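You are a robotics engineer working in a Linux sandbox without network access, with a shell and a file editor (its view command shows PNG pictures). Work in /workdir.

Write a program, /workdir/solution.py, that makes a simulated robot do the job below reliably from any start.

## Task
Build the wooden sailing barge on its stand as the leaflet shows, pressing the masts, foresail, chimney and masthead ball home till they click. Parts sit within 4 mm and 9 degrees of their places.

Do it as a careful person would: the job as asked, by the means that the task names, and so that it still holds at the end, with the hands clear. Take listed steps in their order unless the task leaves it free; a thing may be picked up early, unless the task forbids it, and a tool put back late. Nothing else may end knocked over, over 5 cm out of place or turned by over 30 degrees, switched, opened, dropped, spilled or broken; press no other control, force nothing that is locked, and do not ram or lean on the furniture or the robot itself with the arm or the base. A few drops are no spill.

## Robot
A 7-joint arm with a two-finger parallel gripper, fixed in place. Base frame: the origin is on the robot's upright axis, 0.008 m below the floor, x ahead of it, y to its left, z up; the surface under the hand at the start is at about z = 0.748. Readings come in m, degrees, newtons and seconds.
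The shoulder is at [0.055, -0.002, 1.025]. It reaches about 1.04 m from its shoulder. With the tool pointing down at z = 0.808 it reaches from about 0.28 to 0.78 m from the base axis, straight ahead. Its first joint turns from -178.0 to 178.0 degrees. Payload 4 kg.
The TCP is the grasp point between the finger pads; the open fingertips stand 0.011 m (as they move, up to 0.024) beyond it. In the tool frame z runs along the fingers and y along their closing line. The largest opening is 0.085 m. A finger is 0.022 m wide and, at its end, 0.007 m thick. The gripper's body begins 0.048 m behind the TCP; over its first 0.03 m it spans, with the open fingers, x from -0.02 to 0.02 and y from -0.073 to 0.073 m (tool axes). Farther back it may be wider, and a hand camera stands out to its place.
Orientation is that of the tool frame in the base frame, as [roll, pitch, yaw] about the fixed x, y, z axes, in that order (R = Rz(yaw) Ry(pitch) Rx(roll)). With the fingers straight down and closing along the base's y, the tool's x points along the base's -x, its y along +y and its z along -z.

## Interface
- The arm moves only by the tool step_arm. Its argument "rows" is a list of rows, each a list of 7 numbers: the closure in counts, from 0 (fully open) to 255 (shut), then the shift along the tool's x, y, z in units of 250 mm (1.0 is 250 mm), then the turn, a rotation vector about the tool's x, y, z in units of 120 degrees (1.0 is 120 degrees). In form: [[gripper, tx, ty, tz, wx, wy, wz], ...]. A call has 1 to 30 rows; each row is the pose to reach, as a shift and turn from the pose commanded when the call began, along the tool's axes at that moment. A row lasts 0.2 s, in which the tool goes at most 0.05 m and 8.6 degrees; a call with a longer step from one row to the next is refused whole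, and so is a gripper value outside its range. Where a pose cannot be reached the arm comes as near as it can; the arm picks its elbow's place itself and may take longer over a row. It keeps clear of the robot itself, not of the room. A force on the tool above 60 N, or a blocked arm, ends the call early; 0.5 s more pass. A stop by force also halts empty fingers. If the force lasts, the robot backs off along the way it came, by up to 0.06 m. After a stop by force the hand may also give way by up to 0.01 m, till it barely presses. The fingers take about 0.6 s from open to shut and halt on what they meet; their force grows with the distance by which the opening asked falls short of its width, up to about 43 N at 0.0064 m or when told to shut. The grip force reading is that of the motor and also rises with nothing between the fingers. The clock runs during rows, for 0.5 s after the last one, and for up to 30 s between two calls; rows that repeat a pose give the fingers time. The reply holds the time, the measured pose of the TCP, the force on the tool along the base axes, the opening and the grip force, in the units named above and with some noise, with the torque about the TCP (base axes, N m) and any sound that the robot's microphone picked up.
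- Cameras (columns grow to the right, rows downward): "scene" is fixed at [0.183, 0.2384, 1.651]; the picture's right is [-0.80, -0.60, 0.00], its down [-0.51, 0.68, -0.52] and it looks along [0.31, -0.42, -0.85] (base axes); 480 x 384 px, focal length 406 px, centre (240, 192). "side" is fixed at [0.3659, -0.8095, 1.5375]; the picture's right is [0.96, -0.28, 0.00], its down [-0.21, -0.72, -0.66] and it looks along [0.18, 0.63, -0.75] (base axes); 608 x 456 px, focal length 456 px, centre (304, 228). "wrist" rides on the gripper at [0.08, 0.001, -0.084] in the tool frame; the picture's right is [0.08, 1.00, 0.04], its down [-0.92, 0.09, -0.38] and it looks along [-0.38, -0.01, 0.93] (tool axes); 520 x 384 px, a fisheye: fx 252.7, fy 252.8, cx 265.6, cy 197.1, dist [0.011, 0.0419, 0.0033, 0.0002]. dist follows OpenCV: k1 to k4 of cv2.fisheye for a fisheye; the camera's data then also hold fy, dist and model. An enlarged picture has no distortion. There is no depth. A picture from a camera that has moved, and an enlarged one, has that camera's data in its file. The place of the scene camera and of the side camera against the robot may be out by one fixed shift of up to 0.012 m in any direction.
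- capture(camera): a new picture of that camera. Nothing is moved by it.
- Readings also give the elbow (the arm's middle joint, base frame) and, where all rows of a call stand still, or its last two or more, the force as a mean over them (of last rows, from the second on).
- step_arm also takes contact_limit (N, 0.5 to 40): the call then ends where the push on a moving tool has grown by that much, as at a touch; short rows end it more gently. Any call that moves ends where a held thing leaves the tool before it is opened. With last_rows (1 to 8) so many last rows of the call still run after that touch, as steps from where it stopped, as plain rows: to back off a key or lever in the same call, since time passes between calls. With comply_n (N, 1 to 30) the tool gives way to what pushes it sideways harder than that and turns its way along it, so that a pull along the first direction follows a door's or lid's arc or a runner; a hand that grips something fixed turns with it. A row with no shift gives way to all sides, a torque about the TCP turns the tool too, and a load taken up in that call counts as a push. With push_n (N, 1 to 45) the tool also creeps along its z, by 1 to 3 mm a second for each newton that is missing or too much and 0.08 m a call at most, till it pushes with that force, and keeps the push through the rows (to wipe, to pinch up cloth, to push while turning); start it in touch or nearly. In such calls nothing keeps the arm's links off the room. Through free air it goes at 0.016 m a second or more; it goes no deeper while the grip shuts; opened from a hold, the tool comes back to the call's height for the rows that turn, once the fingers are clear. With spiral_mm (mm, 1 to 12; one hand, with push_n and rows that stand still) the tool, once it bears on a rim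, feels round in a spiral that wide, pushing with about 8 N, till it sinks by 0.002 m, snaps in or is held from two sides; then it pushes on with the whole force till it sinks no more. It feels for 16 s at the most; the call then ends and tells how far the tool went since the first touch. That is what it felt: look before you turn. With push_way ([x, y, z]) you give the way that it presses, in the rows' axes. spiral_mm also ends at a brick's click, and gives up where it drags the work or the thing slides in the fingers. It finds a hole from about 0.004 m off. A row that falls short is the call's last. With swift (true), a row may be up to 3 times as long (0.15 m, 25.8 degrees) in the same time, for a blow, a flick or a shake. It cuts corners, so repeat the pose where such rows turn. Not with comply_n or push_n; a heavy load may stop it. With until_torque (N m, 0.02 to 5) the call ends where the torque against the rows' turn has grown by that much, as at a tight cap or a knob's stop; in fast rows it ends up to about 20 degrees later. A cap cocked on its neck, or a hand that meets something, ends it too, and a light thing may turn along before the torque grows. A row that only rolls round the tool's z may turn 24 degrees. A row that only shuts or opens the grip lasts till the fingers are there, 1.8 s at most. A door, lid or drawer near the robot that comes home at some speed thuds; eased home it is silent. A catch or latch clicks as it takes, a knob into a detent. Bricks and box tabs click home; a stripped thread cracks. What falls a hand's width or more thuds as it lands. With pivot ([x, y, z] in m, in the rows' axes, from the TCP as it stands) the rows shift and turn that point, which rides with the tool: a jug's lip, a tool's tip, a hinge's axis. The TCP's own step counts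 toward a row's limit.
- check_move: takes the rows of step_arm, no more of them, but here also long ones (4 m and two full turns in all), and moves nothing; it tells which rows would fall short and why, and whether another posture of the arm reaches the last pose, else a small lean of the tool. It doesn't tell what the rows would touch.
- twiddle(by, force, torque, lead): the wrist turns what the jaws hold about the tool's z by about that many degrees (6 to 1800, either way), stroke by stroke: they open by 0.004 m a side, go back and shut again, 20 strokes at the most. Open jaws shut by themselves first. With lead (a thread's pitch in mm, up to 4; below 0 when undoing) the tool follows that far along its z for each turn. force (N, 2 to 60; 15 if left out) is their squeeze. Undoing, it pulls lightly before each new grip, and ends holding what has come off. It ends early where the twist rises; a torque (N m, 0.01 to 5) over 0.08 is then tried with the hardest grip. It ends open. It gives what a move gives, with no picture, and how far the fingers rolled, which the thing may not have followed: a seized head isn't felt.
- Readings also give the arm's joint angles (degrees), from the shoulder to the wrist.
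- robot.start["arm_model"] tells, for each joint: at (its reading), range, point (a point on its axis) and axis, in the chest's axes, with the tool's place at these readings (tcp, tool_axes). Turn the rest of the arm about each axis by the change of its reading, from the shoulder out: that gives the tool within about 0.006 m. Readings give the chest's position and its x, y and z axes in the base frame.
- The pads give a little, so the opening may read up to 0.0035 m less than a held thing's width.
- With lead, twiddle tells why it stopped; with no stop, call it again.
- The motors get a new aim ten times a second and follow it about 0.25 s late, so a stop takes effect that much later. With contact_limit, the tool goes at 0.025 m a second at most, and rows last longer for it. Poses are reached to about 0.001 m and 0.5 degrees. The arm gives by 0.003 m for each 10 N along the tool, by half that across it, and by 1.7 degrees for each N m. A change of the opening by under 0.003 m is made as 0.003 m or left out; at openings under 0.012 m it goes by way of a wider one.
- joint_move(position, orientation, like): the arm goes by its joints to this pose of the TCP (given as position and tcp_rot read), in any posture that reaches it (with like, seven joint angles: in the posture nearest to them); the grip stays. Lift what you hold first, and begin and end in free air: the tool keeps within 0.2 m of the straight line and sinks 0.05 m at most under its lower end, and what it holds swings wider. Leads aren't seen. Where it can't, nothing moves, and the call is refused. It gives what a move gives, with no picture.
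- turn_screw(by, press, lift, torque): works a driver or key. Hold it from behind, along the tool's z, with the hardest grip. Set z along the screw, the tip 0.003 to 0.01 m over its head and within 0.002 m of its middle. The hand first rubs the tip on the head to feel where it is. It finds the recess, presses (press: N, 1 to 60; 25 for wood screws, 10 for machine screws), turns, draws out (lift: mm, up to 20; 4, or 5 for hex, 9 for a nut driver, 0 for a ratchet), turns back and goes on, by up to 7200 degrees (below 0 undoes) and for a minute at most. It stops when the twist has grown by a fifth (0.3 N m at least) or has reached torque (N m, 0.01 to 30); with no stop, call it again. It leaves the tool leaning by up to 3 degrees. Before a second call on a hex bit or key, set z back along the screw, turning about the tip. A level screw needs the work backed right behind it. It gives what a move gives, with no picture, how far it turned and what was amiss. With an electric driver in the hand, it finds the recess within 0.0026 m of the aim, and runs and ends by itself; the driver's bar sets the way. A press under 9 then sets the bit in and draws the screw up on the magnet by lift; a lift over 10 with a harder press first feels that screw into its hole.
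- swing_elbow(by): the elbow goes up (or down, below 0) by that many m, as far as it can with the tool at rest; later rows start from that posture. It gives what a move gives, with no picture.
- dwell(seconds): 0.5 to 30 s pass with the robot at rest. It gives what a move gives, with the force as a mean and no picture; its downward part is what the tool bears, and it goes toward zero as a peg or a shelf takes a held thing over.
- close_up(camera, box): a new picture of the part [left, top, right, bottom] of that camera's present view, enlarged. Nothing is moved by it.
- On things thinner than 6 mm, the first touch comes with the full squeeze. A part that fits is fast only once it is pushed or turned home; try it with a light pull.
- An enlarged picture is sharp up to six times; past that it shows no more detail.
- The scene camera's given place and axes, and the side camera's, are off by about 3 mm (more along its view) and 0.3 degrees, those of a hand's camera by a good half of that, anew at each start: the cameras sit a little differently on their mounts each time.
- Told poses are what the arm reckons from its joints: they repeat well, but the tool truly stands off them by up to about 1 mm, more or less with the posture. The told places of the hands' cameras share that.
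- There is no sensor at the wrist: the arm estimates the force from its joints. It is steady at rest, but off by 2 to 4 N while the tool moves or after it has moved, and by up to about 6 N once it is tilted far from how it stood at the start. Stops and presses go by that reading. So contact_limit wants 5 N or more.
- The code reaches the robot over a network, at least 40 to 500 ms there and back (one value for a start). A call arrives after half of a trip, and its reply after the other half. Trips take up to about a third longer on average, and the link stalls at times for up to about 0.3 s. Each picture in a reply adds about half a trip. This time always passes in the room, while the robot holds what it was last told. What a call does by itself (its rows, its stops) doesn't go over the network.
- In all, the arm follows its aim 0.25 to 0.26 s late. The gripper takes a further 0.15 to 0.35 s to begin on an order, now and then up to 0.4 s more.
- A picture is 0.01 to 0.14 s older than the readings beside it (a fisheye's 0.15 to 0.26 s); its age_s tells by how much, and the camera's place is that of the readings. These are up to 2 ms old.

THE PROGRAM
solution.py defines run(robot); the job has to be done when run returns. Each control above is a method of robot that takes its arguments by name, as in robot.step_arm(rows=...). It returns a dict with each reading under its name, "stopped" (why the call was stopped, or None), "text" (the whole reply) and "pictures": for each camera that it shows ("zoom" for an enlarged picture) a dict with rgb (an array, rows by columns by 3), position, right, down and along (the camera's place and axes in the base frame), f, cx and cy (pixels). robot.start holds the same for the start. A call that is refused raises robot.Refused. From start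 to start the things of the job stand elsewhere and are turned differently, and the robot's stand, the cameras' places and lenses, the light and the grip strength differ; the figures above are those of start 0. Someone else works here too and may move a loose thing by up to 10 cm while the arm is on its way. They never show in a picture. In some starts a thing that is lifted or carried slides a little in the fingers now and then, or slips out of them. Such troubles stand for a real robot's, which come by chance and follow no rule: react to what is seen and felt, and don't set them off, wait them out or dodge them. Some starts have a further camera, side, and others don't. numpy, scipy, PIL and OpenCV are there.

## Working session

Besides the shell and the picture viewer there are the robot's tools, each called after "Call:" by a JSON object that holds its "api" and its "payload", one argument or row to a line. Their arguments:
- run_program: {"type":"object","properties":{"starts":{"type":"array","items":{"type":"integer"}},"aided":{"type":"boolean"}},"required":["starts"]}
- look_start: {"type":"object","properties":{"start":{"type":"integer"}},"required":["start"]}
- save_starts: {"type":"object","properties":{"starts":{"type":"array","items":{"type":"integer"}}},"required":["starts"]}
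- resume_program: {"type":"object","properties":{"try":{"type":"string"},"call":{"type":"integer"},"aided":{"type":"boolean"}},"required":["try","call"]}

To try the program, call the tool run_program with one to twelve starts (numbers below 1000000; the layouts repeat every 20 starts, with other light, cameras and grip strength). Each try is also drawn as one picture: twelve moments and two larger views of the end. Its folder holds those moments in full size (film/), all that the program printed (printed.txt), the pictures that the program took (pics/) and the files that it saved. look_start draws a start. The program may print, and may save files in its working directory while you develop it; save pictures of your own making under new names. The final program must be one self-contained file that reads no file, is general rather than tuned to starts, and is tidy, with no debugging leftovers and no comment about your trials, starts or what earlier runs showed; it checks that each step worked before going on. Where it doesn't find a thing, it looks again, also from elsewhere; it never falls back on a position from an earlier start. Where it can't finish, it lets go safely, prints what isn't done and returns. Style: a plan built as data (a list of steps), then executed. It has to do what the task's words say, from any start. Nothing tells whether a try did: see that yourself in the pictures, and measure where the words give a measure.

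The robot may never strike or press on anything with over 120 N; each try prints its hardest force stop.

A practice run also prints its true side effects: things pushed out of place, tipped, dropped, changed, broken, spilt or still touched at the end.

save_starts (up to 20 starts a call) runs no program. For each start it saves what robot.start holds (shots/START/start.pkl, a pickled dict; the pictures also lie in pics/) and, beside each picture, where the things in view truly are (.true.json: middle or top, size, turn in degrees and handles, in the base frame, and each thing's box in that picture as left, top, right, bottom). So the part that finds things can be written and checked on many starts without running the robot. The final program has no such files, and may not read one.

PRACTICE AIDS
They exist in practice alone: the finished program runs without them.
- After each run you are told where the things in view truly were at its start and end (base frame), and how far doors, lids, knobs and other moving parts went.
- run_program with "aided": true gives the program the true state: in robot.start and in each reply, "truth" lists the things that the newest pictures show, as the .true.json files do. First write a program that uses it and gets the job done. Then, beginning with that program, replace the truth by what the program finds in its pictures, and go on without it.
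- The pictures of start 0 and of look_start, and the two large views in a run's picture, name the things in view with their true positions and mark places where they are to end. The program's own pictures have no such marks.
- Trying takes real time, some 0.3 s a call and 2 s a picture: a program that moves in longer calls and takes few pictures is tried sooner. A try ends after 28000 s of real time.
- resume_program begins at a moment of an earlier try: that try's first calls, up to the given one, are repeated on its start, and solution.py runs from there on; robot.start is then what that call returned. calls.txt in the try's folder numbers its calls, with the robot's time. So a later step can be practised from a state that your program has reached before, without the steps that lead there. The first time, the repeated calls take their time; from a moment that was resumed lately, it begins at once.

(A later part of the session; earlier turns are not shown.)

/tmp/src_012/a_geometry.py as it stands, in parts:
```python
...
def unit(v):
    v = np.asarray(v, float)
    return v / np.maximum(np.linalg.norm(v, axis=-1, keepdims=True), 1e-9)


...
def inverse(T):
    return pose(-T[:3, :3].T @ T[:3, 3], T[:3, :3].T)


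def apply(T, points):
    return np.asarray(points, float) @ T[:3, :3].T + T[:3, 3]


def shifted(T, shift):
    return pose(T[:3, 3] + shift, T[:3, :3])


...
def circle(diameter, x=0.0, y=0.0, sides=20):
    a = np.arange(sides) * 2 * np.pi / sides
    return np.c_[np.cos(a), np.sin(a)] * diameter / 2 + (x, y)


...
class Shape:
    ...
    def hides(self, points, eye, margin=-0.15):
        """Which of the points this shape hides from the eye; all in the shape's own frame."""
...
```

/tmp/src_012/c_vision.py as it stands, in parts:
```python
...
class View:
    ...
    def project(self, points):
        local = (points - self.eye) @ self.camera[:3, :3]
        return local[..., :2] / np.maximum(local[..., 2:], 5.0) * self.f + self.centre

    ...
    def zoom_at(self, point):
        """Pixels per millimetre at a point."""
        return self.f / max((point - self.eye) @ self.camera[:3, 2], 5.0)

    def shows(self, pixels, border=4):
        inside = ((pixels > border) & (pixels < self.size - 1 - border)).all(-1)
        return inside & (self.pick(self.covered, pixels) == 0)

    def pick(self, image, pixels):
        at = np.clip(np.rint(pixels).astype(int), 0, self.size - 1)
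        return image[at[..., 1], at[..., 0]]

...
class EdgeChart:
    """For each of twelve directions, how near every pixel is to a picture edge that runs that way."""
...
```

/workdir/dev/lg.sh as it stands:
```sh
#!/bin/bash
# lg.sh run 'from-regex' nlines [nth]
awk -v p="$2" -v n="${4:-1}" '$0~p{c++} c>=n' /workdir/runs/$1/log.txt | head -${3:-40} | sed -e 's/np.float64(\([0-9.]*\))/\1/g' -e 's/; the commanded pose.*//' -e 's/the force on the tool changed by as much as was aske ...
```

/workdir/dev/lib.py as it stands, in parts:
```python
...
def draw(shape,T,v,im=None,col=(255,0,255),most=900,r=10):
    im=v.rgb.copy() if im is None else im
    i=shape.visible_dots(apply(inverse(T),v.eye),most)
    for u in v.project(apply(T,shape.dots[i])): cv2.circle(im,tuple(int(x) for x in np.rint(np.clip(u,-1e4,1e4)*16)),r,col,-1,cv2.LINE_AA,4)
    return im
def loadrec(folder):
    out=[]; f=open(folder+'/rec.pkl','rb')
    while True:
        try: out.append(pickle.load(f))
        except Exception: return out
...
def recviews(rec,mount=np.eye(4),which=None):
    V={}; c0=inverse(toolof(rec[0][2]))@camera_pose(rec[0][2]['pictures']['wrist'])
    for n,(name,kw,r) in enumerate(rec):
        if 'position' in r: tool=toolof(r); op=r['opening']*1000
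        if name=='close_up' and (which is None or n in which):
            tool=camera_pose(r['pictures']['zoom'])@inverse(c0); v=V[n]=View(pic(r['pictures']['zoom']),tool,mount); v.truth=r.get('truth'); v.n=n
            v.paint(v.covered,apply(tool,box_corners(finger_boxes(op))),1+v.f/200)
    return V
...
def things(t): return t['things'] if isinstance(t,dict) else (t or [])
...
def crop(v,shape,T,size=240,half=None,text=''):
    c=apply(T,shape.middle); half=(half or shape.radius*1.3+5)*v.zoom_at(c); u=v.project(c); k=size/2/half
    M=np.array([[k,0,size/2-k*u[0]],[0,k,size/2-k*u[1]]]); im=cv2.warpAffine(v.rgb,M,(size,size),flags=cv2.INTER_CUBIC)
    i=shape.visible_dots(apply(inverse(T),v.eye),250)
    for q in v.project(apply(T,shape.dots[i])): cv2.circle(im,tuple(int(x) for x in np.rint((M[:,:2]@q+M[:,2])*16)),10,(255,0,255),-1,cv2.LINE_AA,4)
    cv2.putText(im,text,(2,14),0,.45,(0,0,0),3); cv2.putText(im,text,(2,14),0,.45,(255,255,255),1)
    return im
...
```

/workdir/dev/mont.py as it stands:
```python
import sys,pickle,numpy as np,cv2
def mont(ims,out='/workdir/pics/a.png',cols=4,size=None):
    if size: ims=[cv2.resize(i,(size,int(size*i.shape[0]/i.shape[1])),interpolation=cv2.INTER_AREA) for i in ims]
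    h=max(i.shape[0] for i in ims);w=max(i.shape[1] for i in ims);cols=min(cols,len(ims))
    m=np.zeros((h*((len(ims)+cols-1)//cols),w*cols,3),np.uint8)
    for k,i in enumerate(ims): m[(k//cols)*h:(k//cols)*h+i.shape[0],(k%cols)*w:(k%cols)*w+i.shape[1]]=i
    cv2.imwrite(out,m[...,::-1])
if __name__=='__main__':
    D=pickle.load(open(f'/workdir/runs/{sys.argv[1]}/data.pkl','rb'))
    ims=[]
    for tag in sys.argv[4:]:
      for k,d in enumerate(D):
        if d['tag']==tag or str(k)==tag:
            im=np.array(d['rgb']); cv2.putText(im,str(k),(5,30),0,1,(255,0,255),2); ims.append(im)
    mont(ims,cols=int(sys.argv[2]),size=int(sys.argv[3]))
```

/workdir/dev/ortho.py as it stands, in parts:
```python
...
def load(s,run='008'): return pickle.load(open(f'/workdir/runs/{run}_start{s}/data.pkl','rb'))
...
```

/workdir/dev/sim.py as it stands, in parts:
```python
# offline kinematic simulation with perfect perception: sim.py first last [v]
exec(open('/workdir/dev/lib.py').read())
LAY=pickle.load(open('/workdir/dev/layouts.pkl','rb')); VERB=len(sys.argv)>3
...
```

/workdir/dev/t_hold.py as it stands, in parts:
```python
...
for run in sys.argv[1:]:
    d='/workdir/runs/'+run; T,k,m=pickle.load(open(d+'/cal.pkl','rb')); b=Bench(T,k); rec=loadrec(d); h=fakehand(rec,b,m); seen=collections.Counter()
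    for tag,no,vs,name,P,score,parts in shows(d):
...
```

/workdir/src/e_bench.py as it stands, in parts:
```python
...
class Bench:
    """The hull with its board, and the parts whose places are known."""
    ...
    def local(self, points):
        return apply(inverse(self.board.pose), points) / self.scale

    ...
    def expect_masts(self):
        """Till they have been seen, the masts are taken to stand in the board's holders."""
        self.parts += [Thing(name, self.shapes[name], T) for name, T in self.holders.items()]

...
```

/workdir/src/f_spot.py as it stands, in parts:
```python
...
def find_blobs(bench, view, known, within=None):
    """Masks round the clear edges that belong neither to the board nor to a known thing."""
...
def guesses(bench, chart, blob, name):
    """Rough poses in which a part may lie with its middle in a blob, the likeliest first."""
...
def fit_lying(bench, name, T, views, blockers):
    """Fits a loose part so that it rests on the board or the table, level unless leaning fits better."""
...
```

View /workdir/pics/a.png

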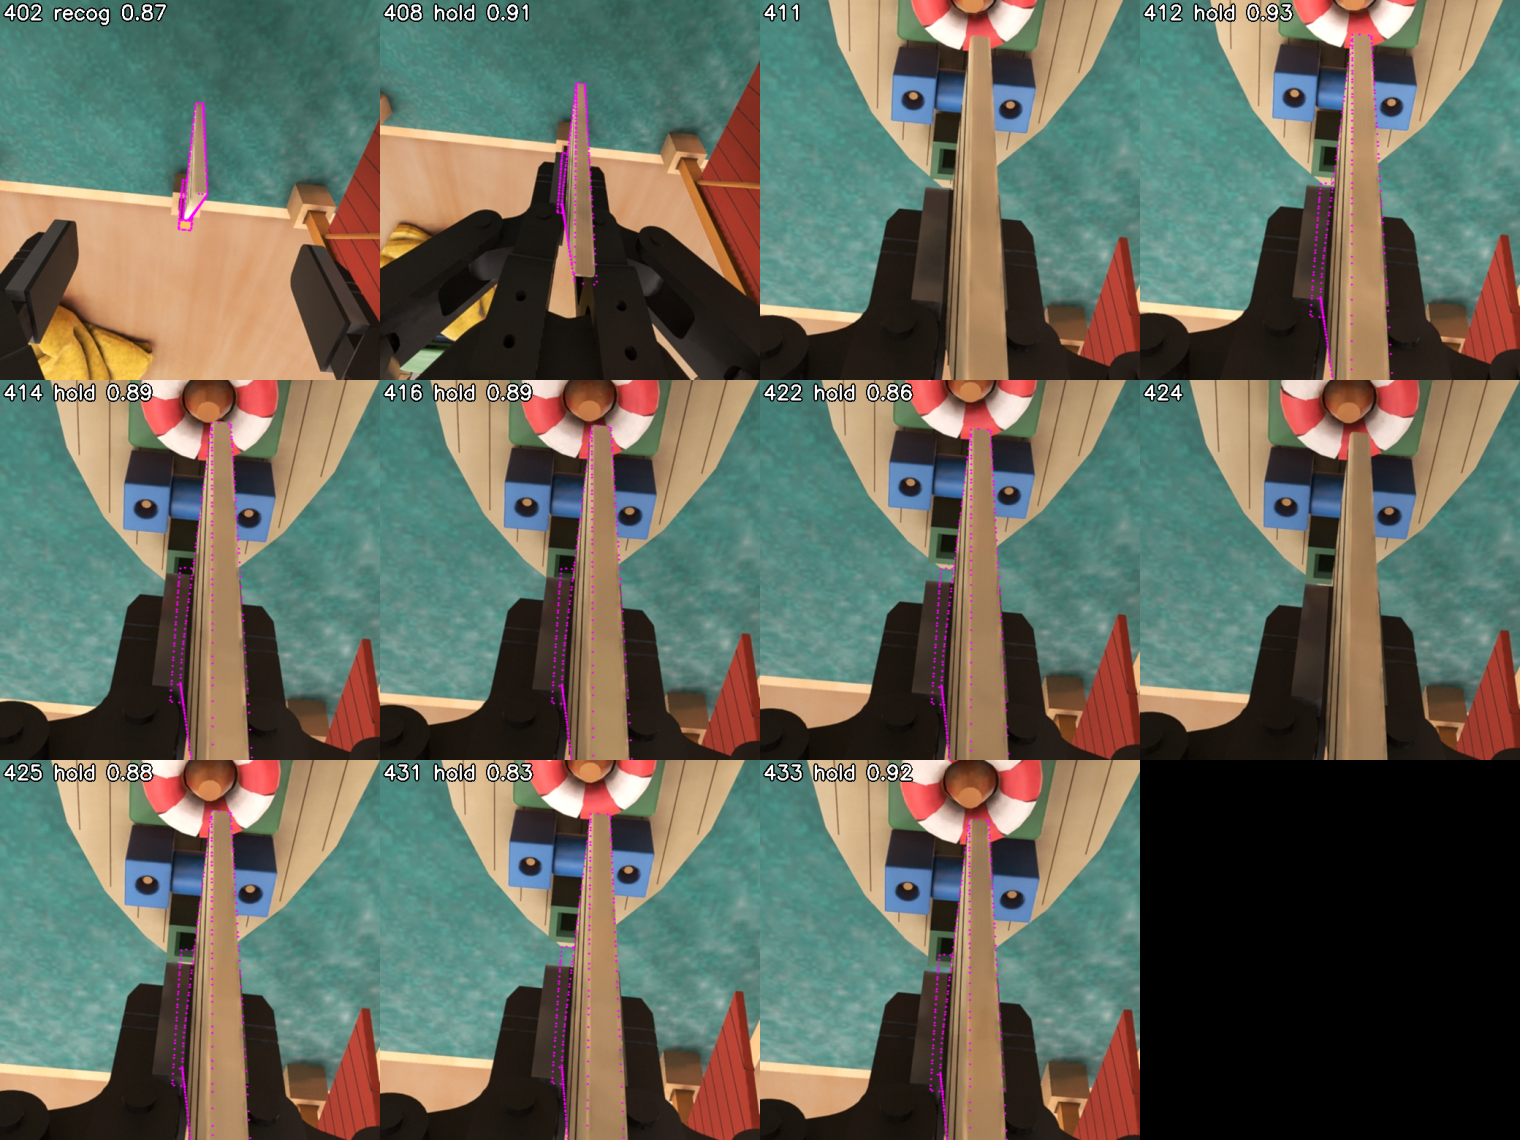

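```bash
cd /workdir && for s in 8 11; do dev/lg.sh 013_start$s 'STEP chimney' 22 | grep -v close_up | cut -c1-190; done; grep -n 'lifebuoy\|^search' runs/013_start13/log.txt | cut -c1-700; grep -h 'take chimney' runs/013_start*/log.txt | cut -c1-170 | uniq | awk 'NR<=30' | sed 's/  */ /g'
```

```text
STEP chimney
 #468 swing_elbow 0 {'by': 0.3} t 920.20 [731.4 -223.6 878. ] F [-1.7,-0.9,-0.7] op 85.2 j [-24,60,-14,41,11,73,11] out of reach,approached as far as the arm can: row 1
 #469 sa 19 t 925.00 [485.2 182.4 803.4] F [-1.1,-1.1,0.2] op 85.2 j [66,42,28,127,99,17,-109] mF[-0.68,-1.11,-0.05]
recognise chimney 1 score 0.76 moved [-1.7 1.49 0.21] axis 3.3 up [0.63 0.78 0. ] other 0.51 vs truth [-0.1 1.1 0.5]
 #471 sa 18 t 930.30 [609.5 172.8 802.3] F [0.4,1.0,1.0] op 85.2 j [2,71,-20,40,-1,93,-43] mF[0.05,1.02,0.39]
recognise chimney 2 score 0.53 moved [0.43 -1.58 -0.61] axis 3.4 up [0.71 0.71 0.06] other 0.00 vs truth [0.3 -0.5 -0.1]
take chimney cost 1.79 width 16.80 opening 0.00 polar [19. 561. 764. 21. 17. -51.] put [-3. 684. 842. -58. -14. -76.] axis [0. 1. 0.] tip [-6. 0. 17.]
 #473 sa 3 t 933.50 [609.7 173.1 802.5] F [0.0,0.2,1.1] op 0.0 j [2,71,-20,40,-1,94,-43] mF[-0.26,0.31,0.65]
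 #474 sa 3 t 934.80 [601.4 176.1 790.9] F [-0.6,0.9,0.5] op 0.0 j [2,67,-20,49,0,85,-44] mF[-0.41,1.05,0.15]
 #475 sa 13 cl6 t 937.00 [597. 178.4 778.5] F [-0.2,1.0,2.3] op 0.0 j [2,68,-19,50,0,83,-44] stopped in row 8: touch
 #476 sa 8 cl9 t 938.60 [596.8 179.2 778.7] F [0.0,0.4,0.3] op 0.0 j [2,67,-19,51,0,82,-44] stopped in row 4: touch
 #477 sa 8 cl12 t 940.20 [596.6 179.1 778.7] F [-0.2,0.2,1.6] op 0.0 j [2,67,-19,51,-1,82,-44] stopped in row 5: touch
 #478 sa 4 t 941.70 [607.4 172.6 803.7] F [-2.1,0.8,-2.5] op 0.0 j [2,67,-19,46,-1,88,-44] mF[-1.84,0.68,-2.0]
TROUBLE chimney the fingers met something on their way
 #479 sa 3 t 943.80 [607. 172. 803.4] F [-1.4,1.4,1.1] op 85.2 j [2,67,-19,46,-1,88,-44] mF[-1.36,1.21,0.47]
 #480 sa 14 t 947.30 [498.3 239.8 803.5] F [-0.1,-0.5,-0.4] op 85.2 j [62,43,22,108,36,28,-107] mF[0.21,-0.37,-0.39]
recognise chimney 1 score 0.74 moved [0. 1.55 0.38] axis 2.6 up [0.71 0.71 0.06] other 0.46 vs truth [1.3 1.1 0.3]
 #483 sa 14 t 951.70 [608. 175.5 804.3] F [-2.7,0.8,0.3] op 85.2 j [3,68,-19,44,0,90,-43] mF[-2.22,0.92,0.26]
STEP chimney
 #384 swing_elbow 0 {'by': 0.3} t 859.40 [752.1 -175.6 891.4] F [-0.4,-1.2,-0.2] op 85.2 j [-3,54,26,55,-21,60,0] out of reach,approached as far as the arm can: row 1
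 #385 sa 13 t 863.00 [597.5 59.3 837.7] F [-0.4,-1.1,1.7] op 85.2 j [-16,41,-9,101,-44,36,46] mF[-0.34,-0.95,1.35]
recognise chimney 1 score 0.75 moved [-0.43 -0.19 0.3 ] axis 3.1 up [0.69 0.72 0.01] other 0.46 vs truth [-0. -0.3 1.1]
 #388 sa 19 t 869.80 [633.6 129.1 824.2] F [0.9,-1.5,-0.9] op 85.2 j [27,54,8,67,16,66,67] mF[0.78,-1.36,-1.1]
recognise chimney 2 score 0.78 moved [-0.13 0.3 -0.49] axis 2.5 up [0.71 0.71 0.05] other 0.00 vs truth [-0.1 0. 0.6]
take chimney cost 2.61 width 16.23 opening 0.00 polar [11. 586. 783. -19. 1. 86.] put [1. 678. 853. -63. -23. -70.] axis [0. 1. 0.] tip [-4. 0. 18.]
 #390 sa 3 t 873.60 [633.6 129.1 824.4] F [0.9,-1.5,-0.9] op 0.0 j [27,54,8,67,16,66,67] mF[0.83,-1.56,-0.91]
 #391 sa 3 t 875.10 [634.3 121.3 810.8] F [0.1,-0.5,0.6] op 0.0 j [25,54,7,69,15,63,69] mF[0.22,-0.53,0.26]
 #392 sa 12 cl6 t 877.80 [635.8 115.3 795.1] F [-0.1,-0.2,1.2] op 0.0 j [24,55,7,69,15,61,68] stopped in row 9: touch
 #393 sa 7 cl9 t 879.70 [635.5 115.7 795. ] F [0.1,-0.3,0.6] op 0.0 j [24,55,7,70,15,60,68] stopped in row 4: touch
 #394 sa 7 cl12 t 881.60 [635.7 116. 794.9] F [0.2,-0.3,1.2] op 0.0 j [24,55,6,70,15,61,68] stopped in row 5: touch
 #395 sa 4 t 883.30 [633.1 125.9 824.9] F [-0.5,-0.5,-0.3] op 0.0 j [25,53,6,68,15,65,69] mF[-0.61,-0.53,-0.04]
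TROUBLE chimney the fingers met something on their way
 #396 sa 3 t 885.60 [633. 125.8 824.7] F [-0.3,-0.7,-0.3] op 85.2 j [25,53,6,68,15,65,69] mF[-0.47,-0.64,-0.2]
 #397 sa 12 t 889.10 [643. 13.3 835.4] F [0.4,-0.8,1.4] op 85.2 j [-19,56,-17,65,-10,68,106] mF[0.16,-0.85,1.23]
recognise chimney 1 score 0.78 moved [0.14 -0.42 0.15] axis 1.4 up [0.71 0.71 0.06] other 0.50 vs truth [-0. -0.4 0.7]
 #399 sa 12 t 893.80 [634.4 125.6 825.4] F [0.3,-0.5,-0.1] op 85.2 j [25,53,6,67,14,66,68] mF[0.35,-0.52,-0.15]
82:search deck cabi 0.93 [-141. -323.  -43.] 0 [-0.6 -0.1 -0.1]; topsail 0.93 [-263.    6.  -36.] 5 [ 0.  -0.  -0.2]; long hatc 0.92 [  47. -285.  -44.] 0 [-0.  -0.9 -0.4]; rudder 0.91 [-186. -166.  -28.] 0 [-0.2 -0.1 -0.6]; port leeb 0.91 [  61. -159.  -41.] 21 [ 0.6 -0.6 -0.5]; masthead  0.91 [-95. -94. -40.] 0 ; barrel 0.87 [ 203. -257.  -47.] 0 [-0.  -0.6 -0.2]; barrel 0.87 [ 199. -163.  -38.] 0 [-0.7 -0.1  0.4]; barrel 0.86 [ 143. -184.  -38.] 0 [-0.6  0.2  0.4]; barrel 0.81 [ -64. -145.  -38.] 0 [-0.6  0.3  0.4]; short hat 0.78 [293. -78. -36.] 0 [-0.6 -0.6 -0.2]; starboard 0.75 [-325. -221.  -45.] 16 [ 0.2 -0.3  0.2]; windlass 0.72 [-105. -216.  -49.] 0 [-0.3 -0.8 -0.3]; chimney 0.70 
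225:search starboard 0.89 [-284. -165.  -41.] 21 [ 0.5 -0.3 -0.5]; missing ['lifebuoy']
295:search masthead  0.97 [-95. -95. -40.] 0 ; deck cabi 0.95 [-141. -323.  -43.] 0 [-0.1  0.5 -0.2]; long hatc 0.92 [  47. -285.  -44.] 0 [-0.2 -0.8 -0.4]; rudder 0.91 [-186. -166.  -28.] 0 [-0.5 -0.3 -0.5]; barrel 0.90 [ 199. -163.  -38.] 0 [-0.7 -0.5  0.4]; barrel 0.88 [ 144. -184.  -38.] 0 [-0.6 -0.1  0.4]; topsail 0.87 [-252. -330.  -44.] 5 [ 0.3 -0.2  0.1]; barrel 0.86 [ 203. -257.  -47.] 0 [ 0.  -0.8 -0.2]; starboard 0.84 [-308. -170.  -41.] 21 [ 0.1 -1.  -0.5]; chimney 0.81 [-211. -212.  -51.] 86 [ 0.3  0.1 -0.2]; barrel 0.81 [ -64. -145.  -38.] 0 [-0.8  0.5  0.4]; short hat 0.81 [293. -77. -36.] 0 [-0.  -0.9 -0.2]; windlass 0.67 [-106. -216.  -49.] 0 [-0.5 -0.6 -0.3]; missing ['life
640:STEP lifebuoy
678:search missing ['lifebuoy']
721:search missing ['lifebuoy']
762:search missing ['lifebuoy']
take chimney cost 3.10 width 16.24 opening 28.24 polar [ 15. 371. 778. 12. 1. -87.] put [ -8. 617. 853. -74. -12. -81.] axis [0. 1. 0.] tip [-2. 0. 19.]
take chimney cost 2.94 width 15.81 opening 27.81 polar [ 21. 618. 769. -13. 1. 87.] put [ -4. 631. 841. -72. -20. -75.] axis [0. 1. 0.] tip [-3. 0. 18.]
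take chimney cost 2.61 width 16.23 opening 0.00 polar [ 11. 586. 783. -19. 1. 86.] put [ 1. 678. 853. -63. -23. -70.] axis [0. 1. 0.] tip [-4. 0. 18.]
take chimney cost 2.58 width 16.23 opening 0.00 polar [ 11. 586. 783. -19. 2. 84.] put [ 1. 678. 853. -63. -23. -70.] axis [0. 1. 0.] tip [-4. 0. 18.]
take chimney cost 2.59 width 16.23 opening 0.00 polar [ 11. 587. 782. -19. 3. 82.] put [ 1. 678. 853. -63. -23. -70.] axis [0. 1. 0.] tip [-4. 0. 18.]
take chimney cost 2.61 width 16.23 opening 0.00 polar [ 11. 587. 783. -19. 3. 80.] put [ 1. 678. 853. -63. -23. -70.] axis [0. 1. 0.] tip [-4. 0. 18.]
take chimney cost 2.58 width 16.23 opening 0.00 polar [ 11. 587. 783. -19. 3. 80.] put [ 1. 678. 853. -63. -23. -70.] axis [0. 1. 0.] tip [-4. 0. 18.]
take chimney cost 2.61 width 16.23 opening 0.00 polar [ 11. 587. 783. -19. 3. 81.] put [ 1. 678. 853. -63. -23. -70.] axis [0. 1. 0.] tip [-4. 0. 18.]
take chimney cost 2.58 width 16.23 opening 0.00 polar [ 11. 587. 783. -19. 3. 80.] put [ 1. 678. 853. -63. -23. -70.] axis [0. 1. 0.] tip [-4. 0. 18.]
take chimney cost 3.29 width 16.04 opening 28.04 polar [ 29. 377. 768. 12. 2. -79.] put [ 11. 577. 841. -75. -7. -84.] axis [0. 1. 0.] tip [-2. 0. 19.]
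take chimney cost 3.31 width 16.47 opening 28.47 polar [ 24. 444. 771. 9. 8. -47.] put [ -4. 617. 847. -72. -22. -73.] axis [0. 1. 0.] tip [-3. 0. 19.]
take chimney cost 1.79 width 16.80 opening 0.00 polar [ 19. 561. 764. 21. 17. -51.] put [ -3. 684. 842. -58. -14. -76.] axis [0. 1. 0.] tip [-6. 0. 17.]
take chimney cost 1.78 width 16.80 opening 0.00 polar [ 19. 561. 764. 20. 18. -48.] put [ -3. 684. 842. -58. -14. -76.] axis [0. 1. 0.] tip [-6. 0. 17.]
take chimney cost 1.79 width 16.80 opening 0.00 polar [ 19. 561. 764. 20. 18. -47.] put [ -3. 684. 842. -58. -14. -76.] axis [0. 1. 0.] tip [-6. 0. 17.]
take chimney cost 1.78 width 16.80 opening 0.00 polar [ 19. 561. 764. 19. 19. -46.] put [ -3. 684. 842. -58. -14. -76.] axis [0. 1. 0.] tip [-6. 0. 17.]
take chimney cost 1.78 width 16.80 opening 0.00 polar [ 19. 560. 764. 19. 19. -46.] put [ -3. 684. 842. -58. -14. -76.] axis [0. 1. 0.] tip [-6. 0. 17.]
take chimney cost 1.78 width 16.80 opening 0.00 polar [ 19. 560. 764. 19. 19. -44.] put [ -3. 684. 842. -58. -14. -76.] axis [0. 1. 0.] tip [-6. 0. 17.]
take chimney cost 5.09 width 17.10 opening 23.10 polar [ 33. 496. 769. 26. 3. 97.] put [ 7. 650. 847. -54. -26. 116.] axis [0. 1. 0.] tip [ 2. 0. 12.]
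```

```bash
cd /workdir && cat > /tmp/t1.py <<'E'
exec(open('/workdir/dev/lib.py').read())
d='/workdir/runs/013_start13'; T,k,m=pickle.load(open(d+'/cal.pkl','rb')); b=Bench(T,k); rec=loadrec(d)
V=recviews(rec,m,range(0,82)); p=np.array([571,57,b.table+5]); print(b.local(p)); ims=[]
b.expect_masts()
for n,v in V.items():
    u=v.project(p)
    if v.shows(u):
        im=v.rgb.copy(); cv2.circle(im,tuple(np.int32(u)),int(30*v.zoom_at(p)),(255,0,255),1)
        bl=find_blobs(b,v,b.things())
        for x in bl:
            c,_=cv2.findContours(np.uint8(x.mask),0,2); cv2.drawContours(im,c,-1,(0,255,0),1)
            if np.linalg.norm((x.middle-p)[:2])<x.radius+10 and v.zoom_at(p)>1.8:
                ch=EdgeChart(v,2*v.zoom_at(p)); g=guesses(b,ch,x,'lifebuoy'); print(n,len(g),[fit_lying(b,'lifebuoy',G,[v],[]).score for G in g])
                for G in g: draw(b.shapes['lifebuoy'],fit_lying(b,'lifebuoy',G,[v],[]).pose,v,im)
        cv2.putText(im,str(n),(4,26),0,.9,(255,255,255),2); ims.append(im)
mont(ims[-6:],cols=3,size=400)
E
python3 /tmp/t1.py
```

```text
[ 104.87 -167.1   -53.24]
44 0 []
44 0 []
54 0 []
54 0 []
56 0 []
70 0 []
70 0 []
```

View /workdir/pics/a.png

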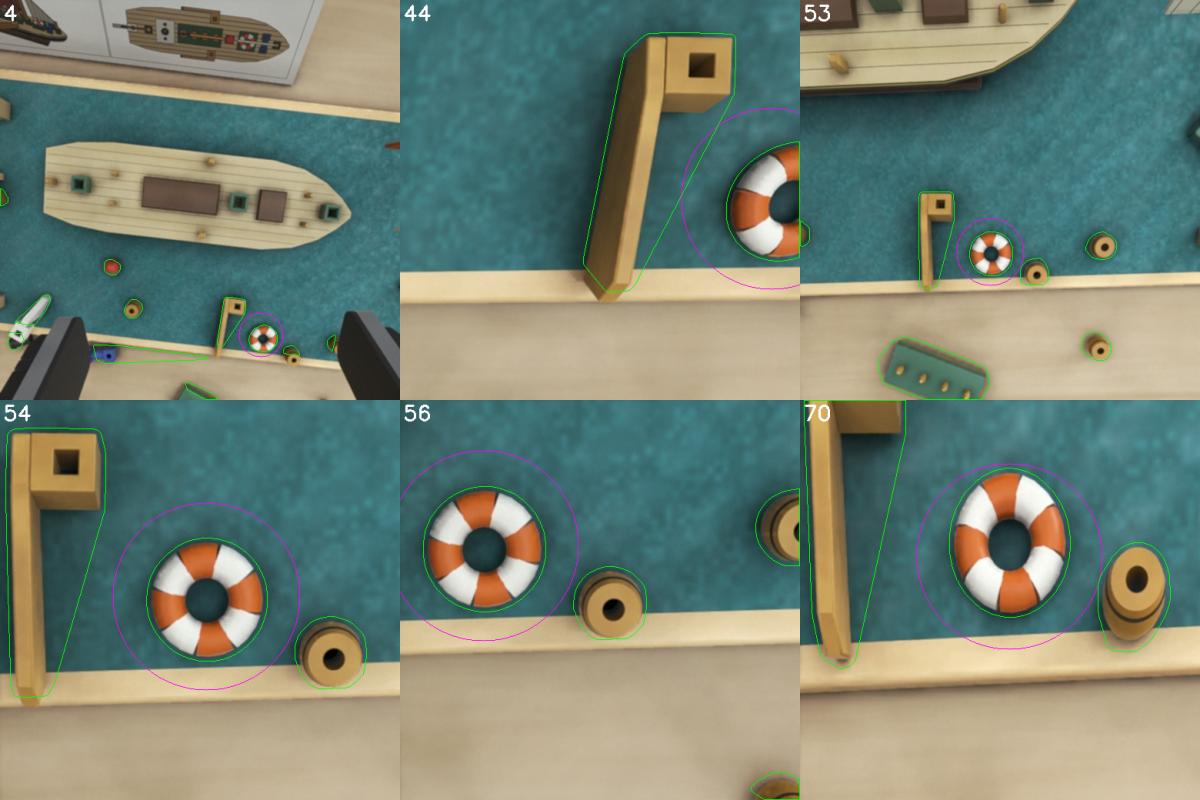

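```bash
cd /workdir && cat > dev/colours.py <<'E'
exec(open('/workdir/dev/lib.py').read())
from collections import defaultdict
R=defaultdict(dict); seen=set()
for d in sorted(glob.glob('/workdir/runs/0*_start*'))[::-1]:
    st=d.split('start')[-1]
    if st in seen or not os.path.exists(d+'/show.pkl'): continue
    S=[]; f=open(d+'/show.pkl','rb')
    while True:
        try: S.append(pickle.load(f))
        except Exception: break
    if not S or len(S[0])!=7: continue
    seen.add(st)
    T,k,m=pickle.load(open(d+'/cal.pkl','rb')); b=Bench(T,k); rec=loadrec(d); V=recviews(rec,m,range(15,S[0][1]))
    for name,P,_ in S[0][6]:
        sh=b.shapes[name]; got=defaultdict(list)
        for v in V.values():
            if v.zoom_at(P[:3,3])<1.8: continue
            eye=apply(inverse(P),v.eye); i=np.flatnonzero((unit(eye-sh.skin)*sh.normals).sum(1)>0.4)
            i=i[v.shows(v.project(apply(P,sh.skin[i])))]
            if len(i)<10: continue
            i=i[~sh.hides(sh.skin[i],eye)]; rgb=v.pick(v.smooth,v.project(apply(P,sh.skin[i])))
            for c in set(sh.colours[i]): got[c].append(rgb[sh.colours[i]==c])
        for c,l in got.items():
            h=cv2.cvtColor(np.float32(np.concatenate(l))[None]/255,cv2.COLOR_RGB2HSV)[0]; h[:,0]=(h[:,0]+60)%360-60
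            if c=='striped': h=h[h[:,1]>0.45]
            if len(h)>20: R[name,c][st]=np.median(h,0)
print(sorted(seen))
for k,v in sorted(R.items(),key=lambda x:x[0][1]):
    a=np.array(list(v.values())); print('%-20s %-8s'%k,len(a),'H',np.sort(a[:,0])[[0,1,-2,-1]].round(),'S',np.sort(a[:,1])[[0,1,-2,-1]],'V',np.sort(a[:,2])[[0,1,-2,-1]])
E
python3 dev/colours.py
```

```text
['0', '1', '10', '11', '13', '2', '3', '4', '5', '6', '7', '8', '9']
barrel               black    12 H [16. 17. 42. 44.] S [0.17 0.29 0.64 0.65] V [0.21 0.23 0.43 0.45]
chimney              black    13 H [  8.  20. 220. 259.] S [0.03 0.04 0.14 0.24] V [0.16 0.18 0.29 0.29]
windlass             blue     13 H [211. 212. 223. 224.] S [0.47 0.5  0.61 0.63] V [0.44 0.52 0.75 0.79]
long hatch cover     green    13 H [116. 122. 149. 153.] S [0.29 0.3  0.4  0.4 ] V [0.4  0.42 0.61 0.63]
short hatch cover    green    13 H [112. 122. 149. 153.] S [0.29 0.29 0.39 0.4 ] V [0.41 0.43 0.58 0.61]
topsail              ochre    13 H [28. 30. 44. 48.] S [0.41 0.62 0.74 0.83] V [0.46 0.48 0.86 0.94]
masthead ball        red      13 H [-11. -10.   8.  12.] S [0.67 0.68 0.78 0.78] V [0.59 0.6  0.84 0.85]
main mast            rust     9 H [ 3.  7. 12. 18.] S [0.59 0.61 0.71 0.74] V [0.34 0.38 0.52 0.88]Traceback (most recent call last):
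  File "/workdir/dev/colours.py", line 29, in <module>
    a=np.array(list(v.values())); print('%-20s %-8s'%k,len(a),'H',np.sort(a[:,0])[[0,1,-2,-1]].round(),'S',np.sort(a[:,1])[[0,1,-2,-1]],'V',np.sort(a[:,2])[[0,1,-2,-1]])
                                                                  ~~~~~~~~~~~~~~~^^^^^^^^^^^^^
IndexError: index 1 is out of bounds for axis 0 with size 1
```

```bash
cd /workdir && sed -i 's/a=np.array(list(v.values()));/a=np.array(list(v.values())*(1+(len(v)<2)));/' dev/colours.py && python3 dev/colours.py | tail -n +10; python3 - <<'E'
import glob,json,cv2,numpy as np
# hue of parts in the fixed cameras of the saved starts
from collections import defaultdict
R=defaultdict(list)
for f in glob.glob('/workdir/shots/*/pics/*.true.json'):
    t=json.load(open(f)); t=t['things'] if isinstance(t,dict) else t
    im=cv2.imread(f.replace('.true.json','.png'))
    for x in t:
        b=x.get('box')
        if not b or x['name'] not in('lifebuoy','windlass','long hatch cover'): continue
        l,u,r,d=[int(round(q)) for q in b]; c=im[max(u,0):d,max(l,0):r]
        if c.size<30: continue
        h=cv2.cvtColor(np.float32(c)/255,cv2.COLOR_BGR2HSV).reshape(-1,3); h[:,0]=(h[:,0]+60)%360-60
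        lo,hi={'lifebuoy':(-60,60),'windlass':(200,290),'long hatch cover':(70,165)}[x['name']]
        h=h[(h[:,0]>lo)&(h[:,0]<hi)]
        if len(h)>5: R[x['name']].append(np.median(h[np.argsort(-h[:,1])[:max(3,len(h)//6)],0]))
for k,v in R.items(): print(k,len(v),np.percentile(v,[0,3,10,50,90,97,100]).round())
E
```

```text
small mast           rust     2 H [9. 9. 9. 9.] S [0.6 0.6 0.6 0.6] V [0.67 0.67 0.67 0.67]
lifebuoy             striped  12 H [ 3.  4. 15. 19.] S [0.62 0.63 0.75 0.82] V [0.68 0.75 0.99 0.99]
rudder               white    13 H [-28.  20.  88. 165.] S [0.03 0.04 0.13 0.16] V [0.61 0.62 0.95 0.99]
deck cabin           white    12 H [-31. -16. 110. 187.] S [0.01 0.03 0.1  0.12] V [0.77 0.77 0.95 0.98]
foresail             white    6 H [33. 54. 65. 96.] S [0.07 0.1  0.16 0.18] V [0.53 0.62 0.92 0.97]
topsail              wood     13 H [24. 26. 38. 41.] S [0.39 0.49 0.62 0.66] V [0.34 0.41 0.79 0.8 ]
long hatch cover     wood     13 H [28. 30. 41. 42.] S [0.57 0.57 0.73 0.75] V [0.41 0.46 0.68 0.73]
deck cabin           wood     10 H [21. 24. 37. 39.] S [0.46 0.48 0.63 0.64] V [0.56 0.57 0.74 0.82]
port leeboard        wood     13 H [24. 27. 39. 40.] S [0.48 0.52 0.62 0.63] V [0.54 0.68 0.9  0.92]
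short hatch cover    wood     13 H [26. 29. 41. 42.] S [0.57 0.58 0.73 0.76] V [0.46 0.53 0.7  0.77]
barrel               wood     13 H [17. 21. 36. 37.] S [0.31 0.41 0.65 0.7 ] V [0.46 0.49 0.73 0.77]
starboard leeboard   wood     13 H [23. 28. 39. 40.] S [0.48 0.48 0.65 0.65] V [0.41 0.64 0.91 0.95]
small mast           wood     2 H [33. 33. 33. 33.] S [0.58 0.58 0.58 0.58] V [0.65 0.65 0.65 0.65]
main mast            wood     2 H [32. 32. 32. 32.] S [0.64 0.68 0.64 0.68] V [0.54 0.93 0.54 0.93]
foresail             wood     2 H [41. 41. 41. 41.] S [0.53 0.53 0.53 0.53] V [0.74 0.74 0.74 0.74]
long hatch cover 120 [ 85.  86.  91. 139. 154. 159. 163.]
lifebuoy 120 [-4.  1.  7. 13. 18. 20. 43.]
windlass 120 [208. 209. 211. 218. 224. 227. 240.]
```

```bash
cd /workdir && cat > /tmp/t2.py <<'E'
exec(open('/workdir/dev/lib.py').read())
ims=[]
for run,n,sl in (('013_start10',250,(-1.91,-0.16,1.68)),('013_start2',157,(-2.26,0,1.96)),('013_start9',331,(-1.59,0,1.68))):
    d='/workdir/runs/'+run; T,k,m=pickle.load(open(d+'/cal.pkl','rb')); b=Bench(T,k); rec=loadrec(d); v=recviews(rec,m,[n])[n]
    f=open(d+'/show.pkl','rb')
    while True:
        s=pickle.load(f)
        if s[2][0]==n: break
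    P=shifted(s[4],-v.tool[:3,:3]@sl); ims.append(crop(v,b.shapes[s[3]],P,500,b.shapes[s[3]].radius*1.05))
mont(ims,cols=3,size=500)
E
python3 /tmp/t2.py
```

```text
(no output)
```

View /workdir/pics/a.png

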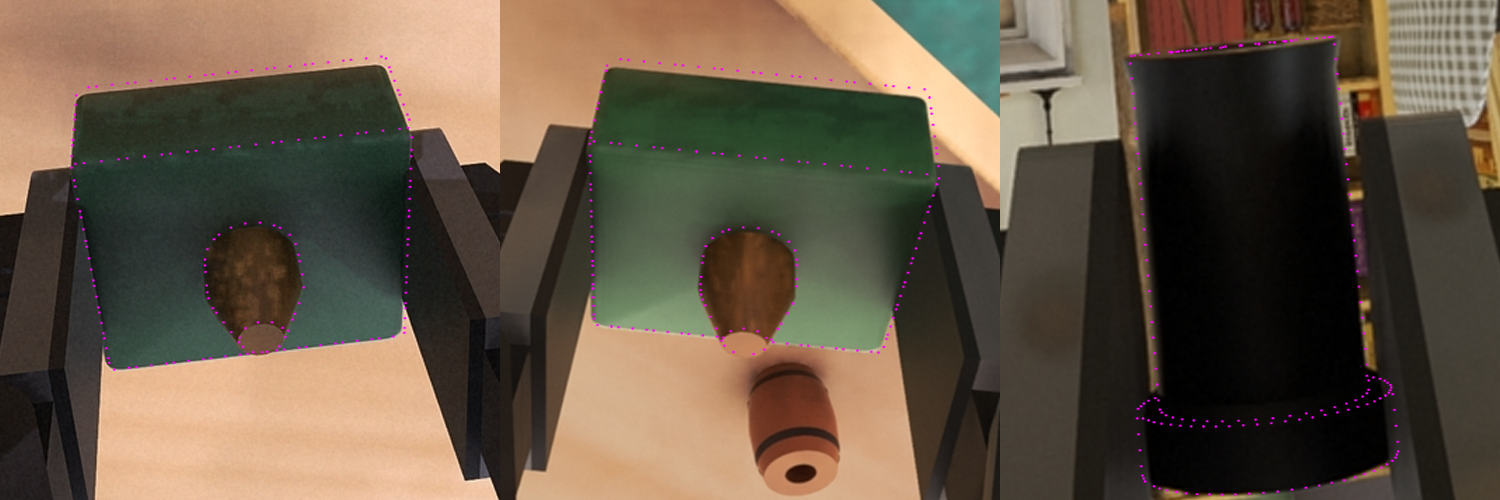

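```bash
cd /workdir && cp -r src /tmp/src_013 && cat dev/sub.py && python3 - <<'E'
import pickle,numpy as np
for s in range(0,20):
    p=pickle.load(open(f'/workdir/shots/{s}/start.pkl','rb'))['pictures']['scene']
    print(s,np.round(p['position'],2),np.round(p['along'],2),round(p['f']),np.shape(p['rgb'])[:2],p.get('dist'))
E
cat dev/sim.py
```

```text
def sub(f,a,b,n=1):
    f='/workdir/'+f; s=open(f).read(); assert a in s,(f,a); assert n is None or s.count(a)==n,(f,a,s.count(a)); open(f,'w').write(s.replace(a,b))
def between(f,a,b,new):
    f='/workdir/'+f; s=open(f).read(); i=s.index(a); j=s.index(b,i+1) if b else len(s); open(f,'w').write(s[:i]+new+s[j:])
0 [0.18 0.24 1.65] [ 0.31 -0.42 -0.85] 406 (384, 480) None
1 [0.4  0.53 1.51] [ 0.16 -0.66 -0.74] 440 (384, 480) None
2 [0.21 0.7  1.4 ] [ 0.26 -0.73 -0.63] 431 (384, 480) None
3 [ 0.25 -0.8   1.81] [ 0.23  0.59 -0.77] 528 (384, 480) None
4 [ 0.23 -0.77  1.39] [ 0.33  0.73 -0.59] 445 (384, 480) None
5 [ 0.24 -0.64  1.57] [ 0.32  0.56 -0.77] 427 (384, 480) None
6 [ 0.17 -0.66  1.54] [ 0.41  0.51 -0.75] 411 (384, 480) None
7 [0.38 0.74 1.45] [ 0.18 -0.71 -0.68] 427 (384, 480) None
8 [ 0.43 -0.84  1.45] [ 0.17  0.71 -0.68] 402 (384, 480) None
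9 [ 0.55 -0.76  1.35] [ 0.06  0.82 -0.56] 461 (384, 480) None
10 [ 0.21 -0.71  1.54] [ 0.41  0.51 -0.76] 405 (384, 480) None
11 [0.13 0.27 1.59] [ 0.51 -0.38 -0.77] 475 (384, 480) None
12 [-0.02 -0.93  1.55] [ 0.44  0.72 -0.53] 528 (384, 480) None
13 [0.11 0.55 1.62] [ 0.46 -0.38 -0.8 ] 454 (384, 480) None
14 [0.47 0.44 1.62] [ 0.08 -0.58 -0.81] 449 (384, 480) None
15 [0.23 0.46 1.65] [ 0.22 -0.52 -0.82] 433 (384, 480) None
16 [0.03 0.53 1.38] [ 0.53 -0.62 -0.58] 457 (384, 480) None
17 [ 0.15 -0.62  1.55] [ 0.41  0.55 -0.73] 443 (384, 480) None
18 [0.41 0.52 1.63] [ 0.12 -0.53 -0.84] 441 (384, 480) None
19 [ 0.26 -0.48  1.62] [ 0.29  0.47 -0.83] 430 (384, 480) None
# offline kinematic simulation with perfect perception: sim.py first last [v]
exec(open('/workdir/dev/lib.py').read())
LAY=pickle.load(open('/workdir/dev/layouts.pkl','rb')); VERB=len(sys.argv)>3
class FR:
    Refused=type('Refused',(Exception,),{})
    def __init__(s,st): s.start=st
def mk(seed):
    rng=np.random.default_rng(seed); T,k,tr=LAY[seed%40]; st=pickle.load(open(f'/workdir/shots/{seed%40}/start.pkl','rb'))
    h=Hand(FR(st))
    if seed>=40: T=pose(T[:3,3]+rng.uniform(-1,1,3)*(12,60,5),turn(Z,rng.uniform(-4,4))@T[:3,:3])
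    b=h.bench=Bench(T,round(k,2)); b.expect_masts()
    ts=[t for t in tr if t['name']=='topsail'][0]
    for name in ['topsail']+[n for n in b.missing() if n!='topsail']:
        sh=b.shapes[name]; R=rest_turns(name); up=max(R,key=lambda r:r[2,2]); side=min(R,key=lambda r:abs(r[2,2]))
        for it in range(500):
            if 'lee' in name: r=R[rng.choice([0,1,2,3],p=[.25,.05,.3,.4])]
            elif name=='chimney': r=side
            elif name in('barrel','windlass'): r=side if rng.random()<.15 else up
            elif name=='rudder': r=R[rng.choice([0,0,4,5])] if rng.random()<.3 else up
            else: r=up
            p=b.at((rng.uniform(-400,400),rng.uniform(-330,-65),0)); yaw=rng.uniform(0,360)
            if name=='topsail':
                p=apply(T@inverse(LAY[seed%40][0]),np.array(ts['centre'])*1000)+rng.normal(size=3)*it
                if seed<40: yaw=ts['yaw']
            P=pose(p,turn(Z,yaw)@r)@pose(-sh.middle); P=shifted(P,-b.height(apply(P,sh.corners)).min()*Z); t=Thing(name,sh,P,1.)
            ob=np.concatenate([q.cloud() for q in b.things(b.board)]+[(lambda f:f[f[:,2]>b.water+3])(b.obstacles())])
            if cKDTree(ob[:,:2]).query(t.cloud()[:,:2])[0].min()>(3 if name=='topsail' else 14) and np.linalg.norm(p[:2])>345: break
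        b.parts.append(t)
    h.aim=h.tool=h.from_polar([0,400,b.table+300,0,0,0])[0]; h.joints=np.zeros(7); h.want=0
    return h
def _follow(s,poses,**o):
    s.aim=s.tool=poses[-1]; s.opening=FULL_OPENING*(1-s.closure/255)
    if s.closure==255: s.opening=max(0,s.want-0.4)
    if 'push_n' in o: s.clicked=s.clicked or not s.held or np.random.random()<.15
    return True
Arm.follow=_follow
Hand.zoom=lambda s,*a:None
def recognise(*a): pass
def track_boat(*a): return True
def survey(*a): pass
def check_hold(*a): pass
def sits(hand,part,step,variant): part.pose=hand.bench.seat(step)@variant; return True
_ap=approach
def approach(hand,*a):
    m=_ap(hand,*a); hand.want=m.width; COST.append((a[0].name,m.cost)); return m
_pd=put_down
def put_down(hand,move):
    p=hand.held; _pd(hand,move); T=move.goal
    if p.name not in HOLDERS:
        ups=np.concatenate([alike(p.name,pose(rotation=rest))[:,2,:3] for rest in rest_turns(p.name)])@T[:3,:3].T
        T=turned_about(T,apply(T,p.shape.middle),turn_onto(ups[ups[:,2].argmax()],Z)); T=shifted(T,-hand.bench.height(apply(T,p.shape.corners)).min()*Z)
        if apart(T,move.goal)[1]>3: COST.append(('TIP',apart(T,move.goal)[1]))
    p.pose=T
_LOG=LOG
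def LOG(*a):
    if VERB and a[0] in('take',): _LOG(*a)
def one(seed):
    global COST,h
    COST=[]; h=mk(seed); t=time.time(); bad=[]; slow=[]
    for action in (set_aside,fit_part):
        for step in PLAN:
            t1=time.time()
            try:
                for k in range(7):
                    try:
                        if action(h,step): break
                    except Cramped:
                        COST.append(('DRAG'+step.part,99))
                        if h.held or k>2: raise
                else: raise Trouble('loop')
            except Trouble as e:
                import traceback; tb=traceback.extract_tb(e.__traceback__)
                p=h.held or h.bench.loose(step.part)[0]
                bad.append('%s/%s: %s @%s up%s at%s'%(action.__name__[:3],step.part,str(e)[9:25],'>'.join(x.name for x in tb[2:]),p.pose[2,:3].round(1),h.bench.local(p.pose[:3,3]).round())); h.held=None
                h.aim=h.tool=h.from_polar([0,400,h.bench.table+300,0,0,0])[0]
                if action is fit_part: p.pose=h.bench.seat(step); p.seated=True
            if time.time()-t1>25: slow.append('%s %.0fs'%(step.part[:8],time.time()-t1))
    print(seed,'takes',len(COST),'%.0fs'%(time.time()-t),[(n[:6],round(float(c),1)) for n,c in COST if c>4],slow,*bad,flush=True)
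if __name__=='__main__':
    for seed in range(int(sys.argv[1]),int(sys.argv[2])+1): one(seed)
```

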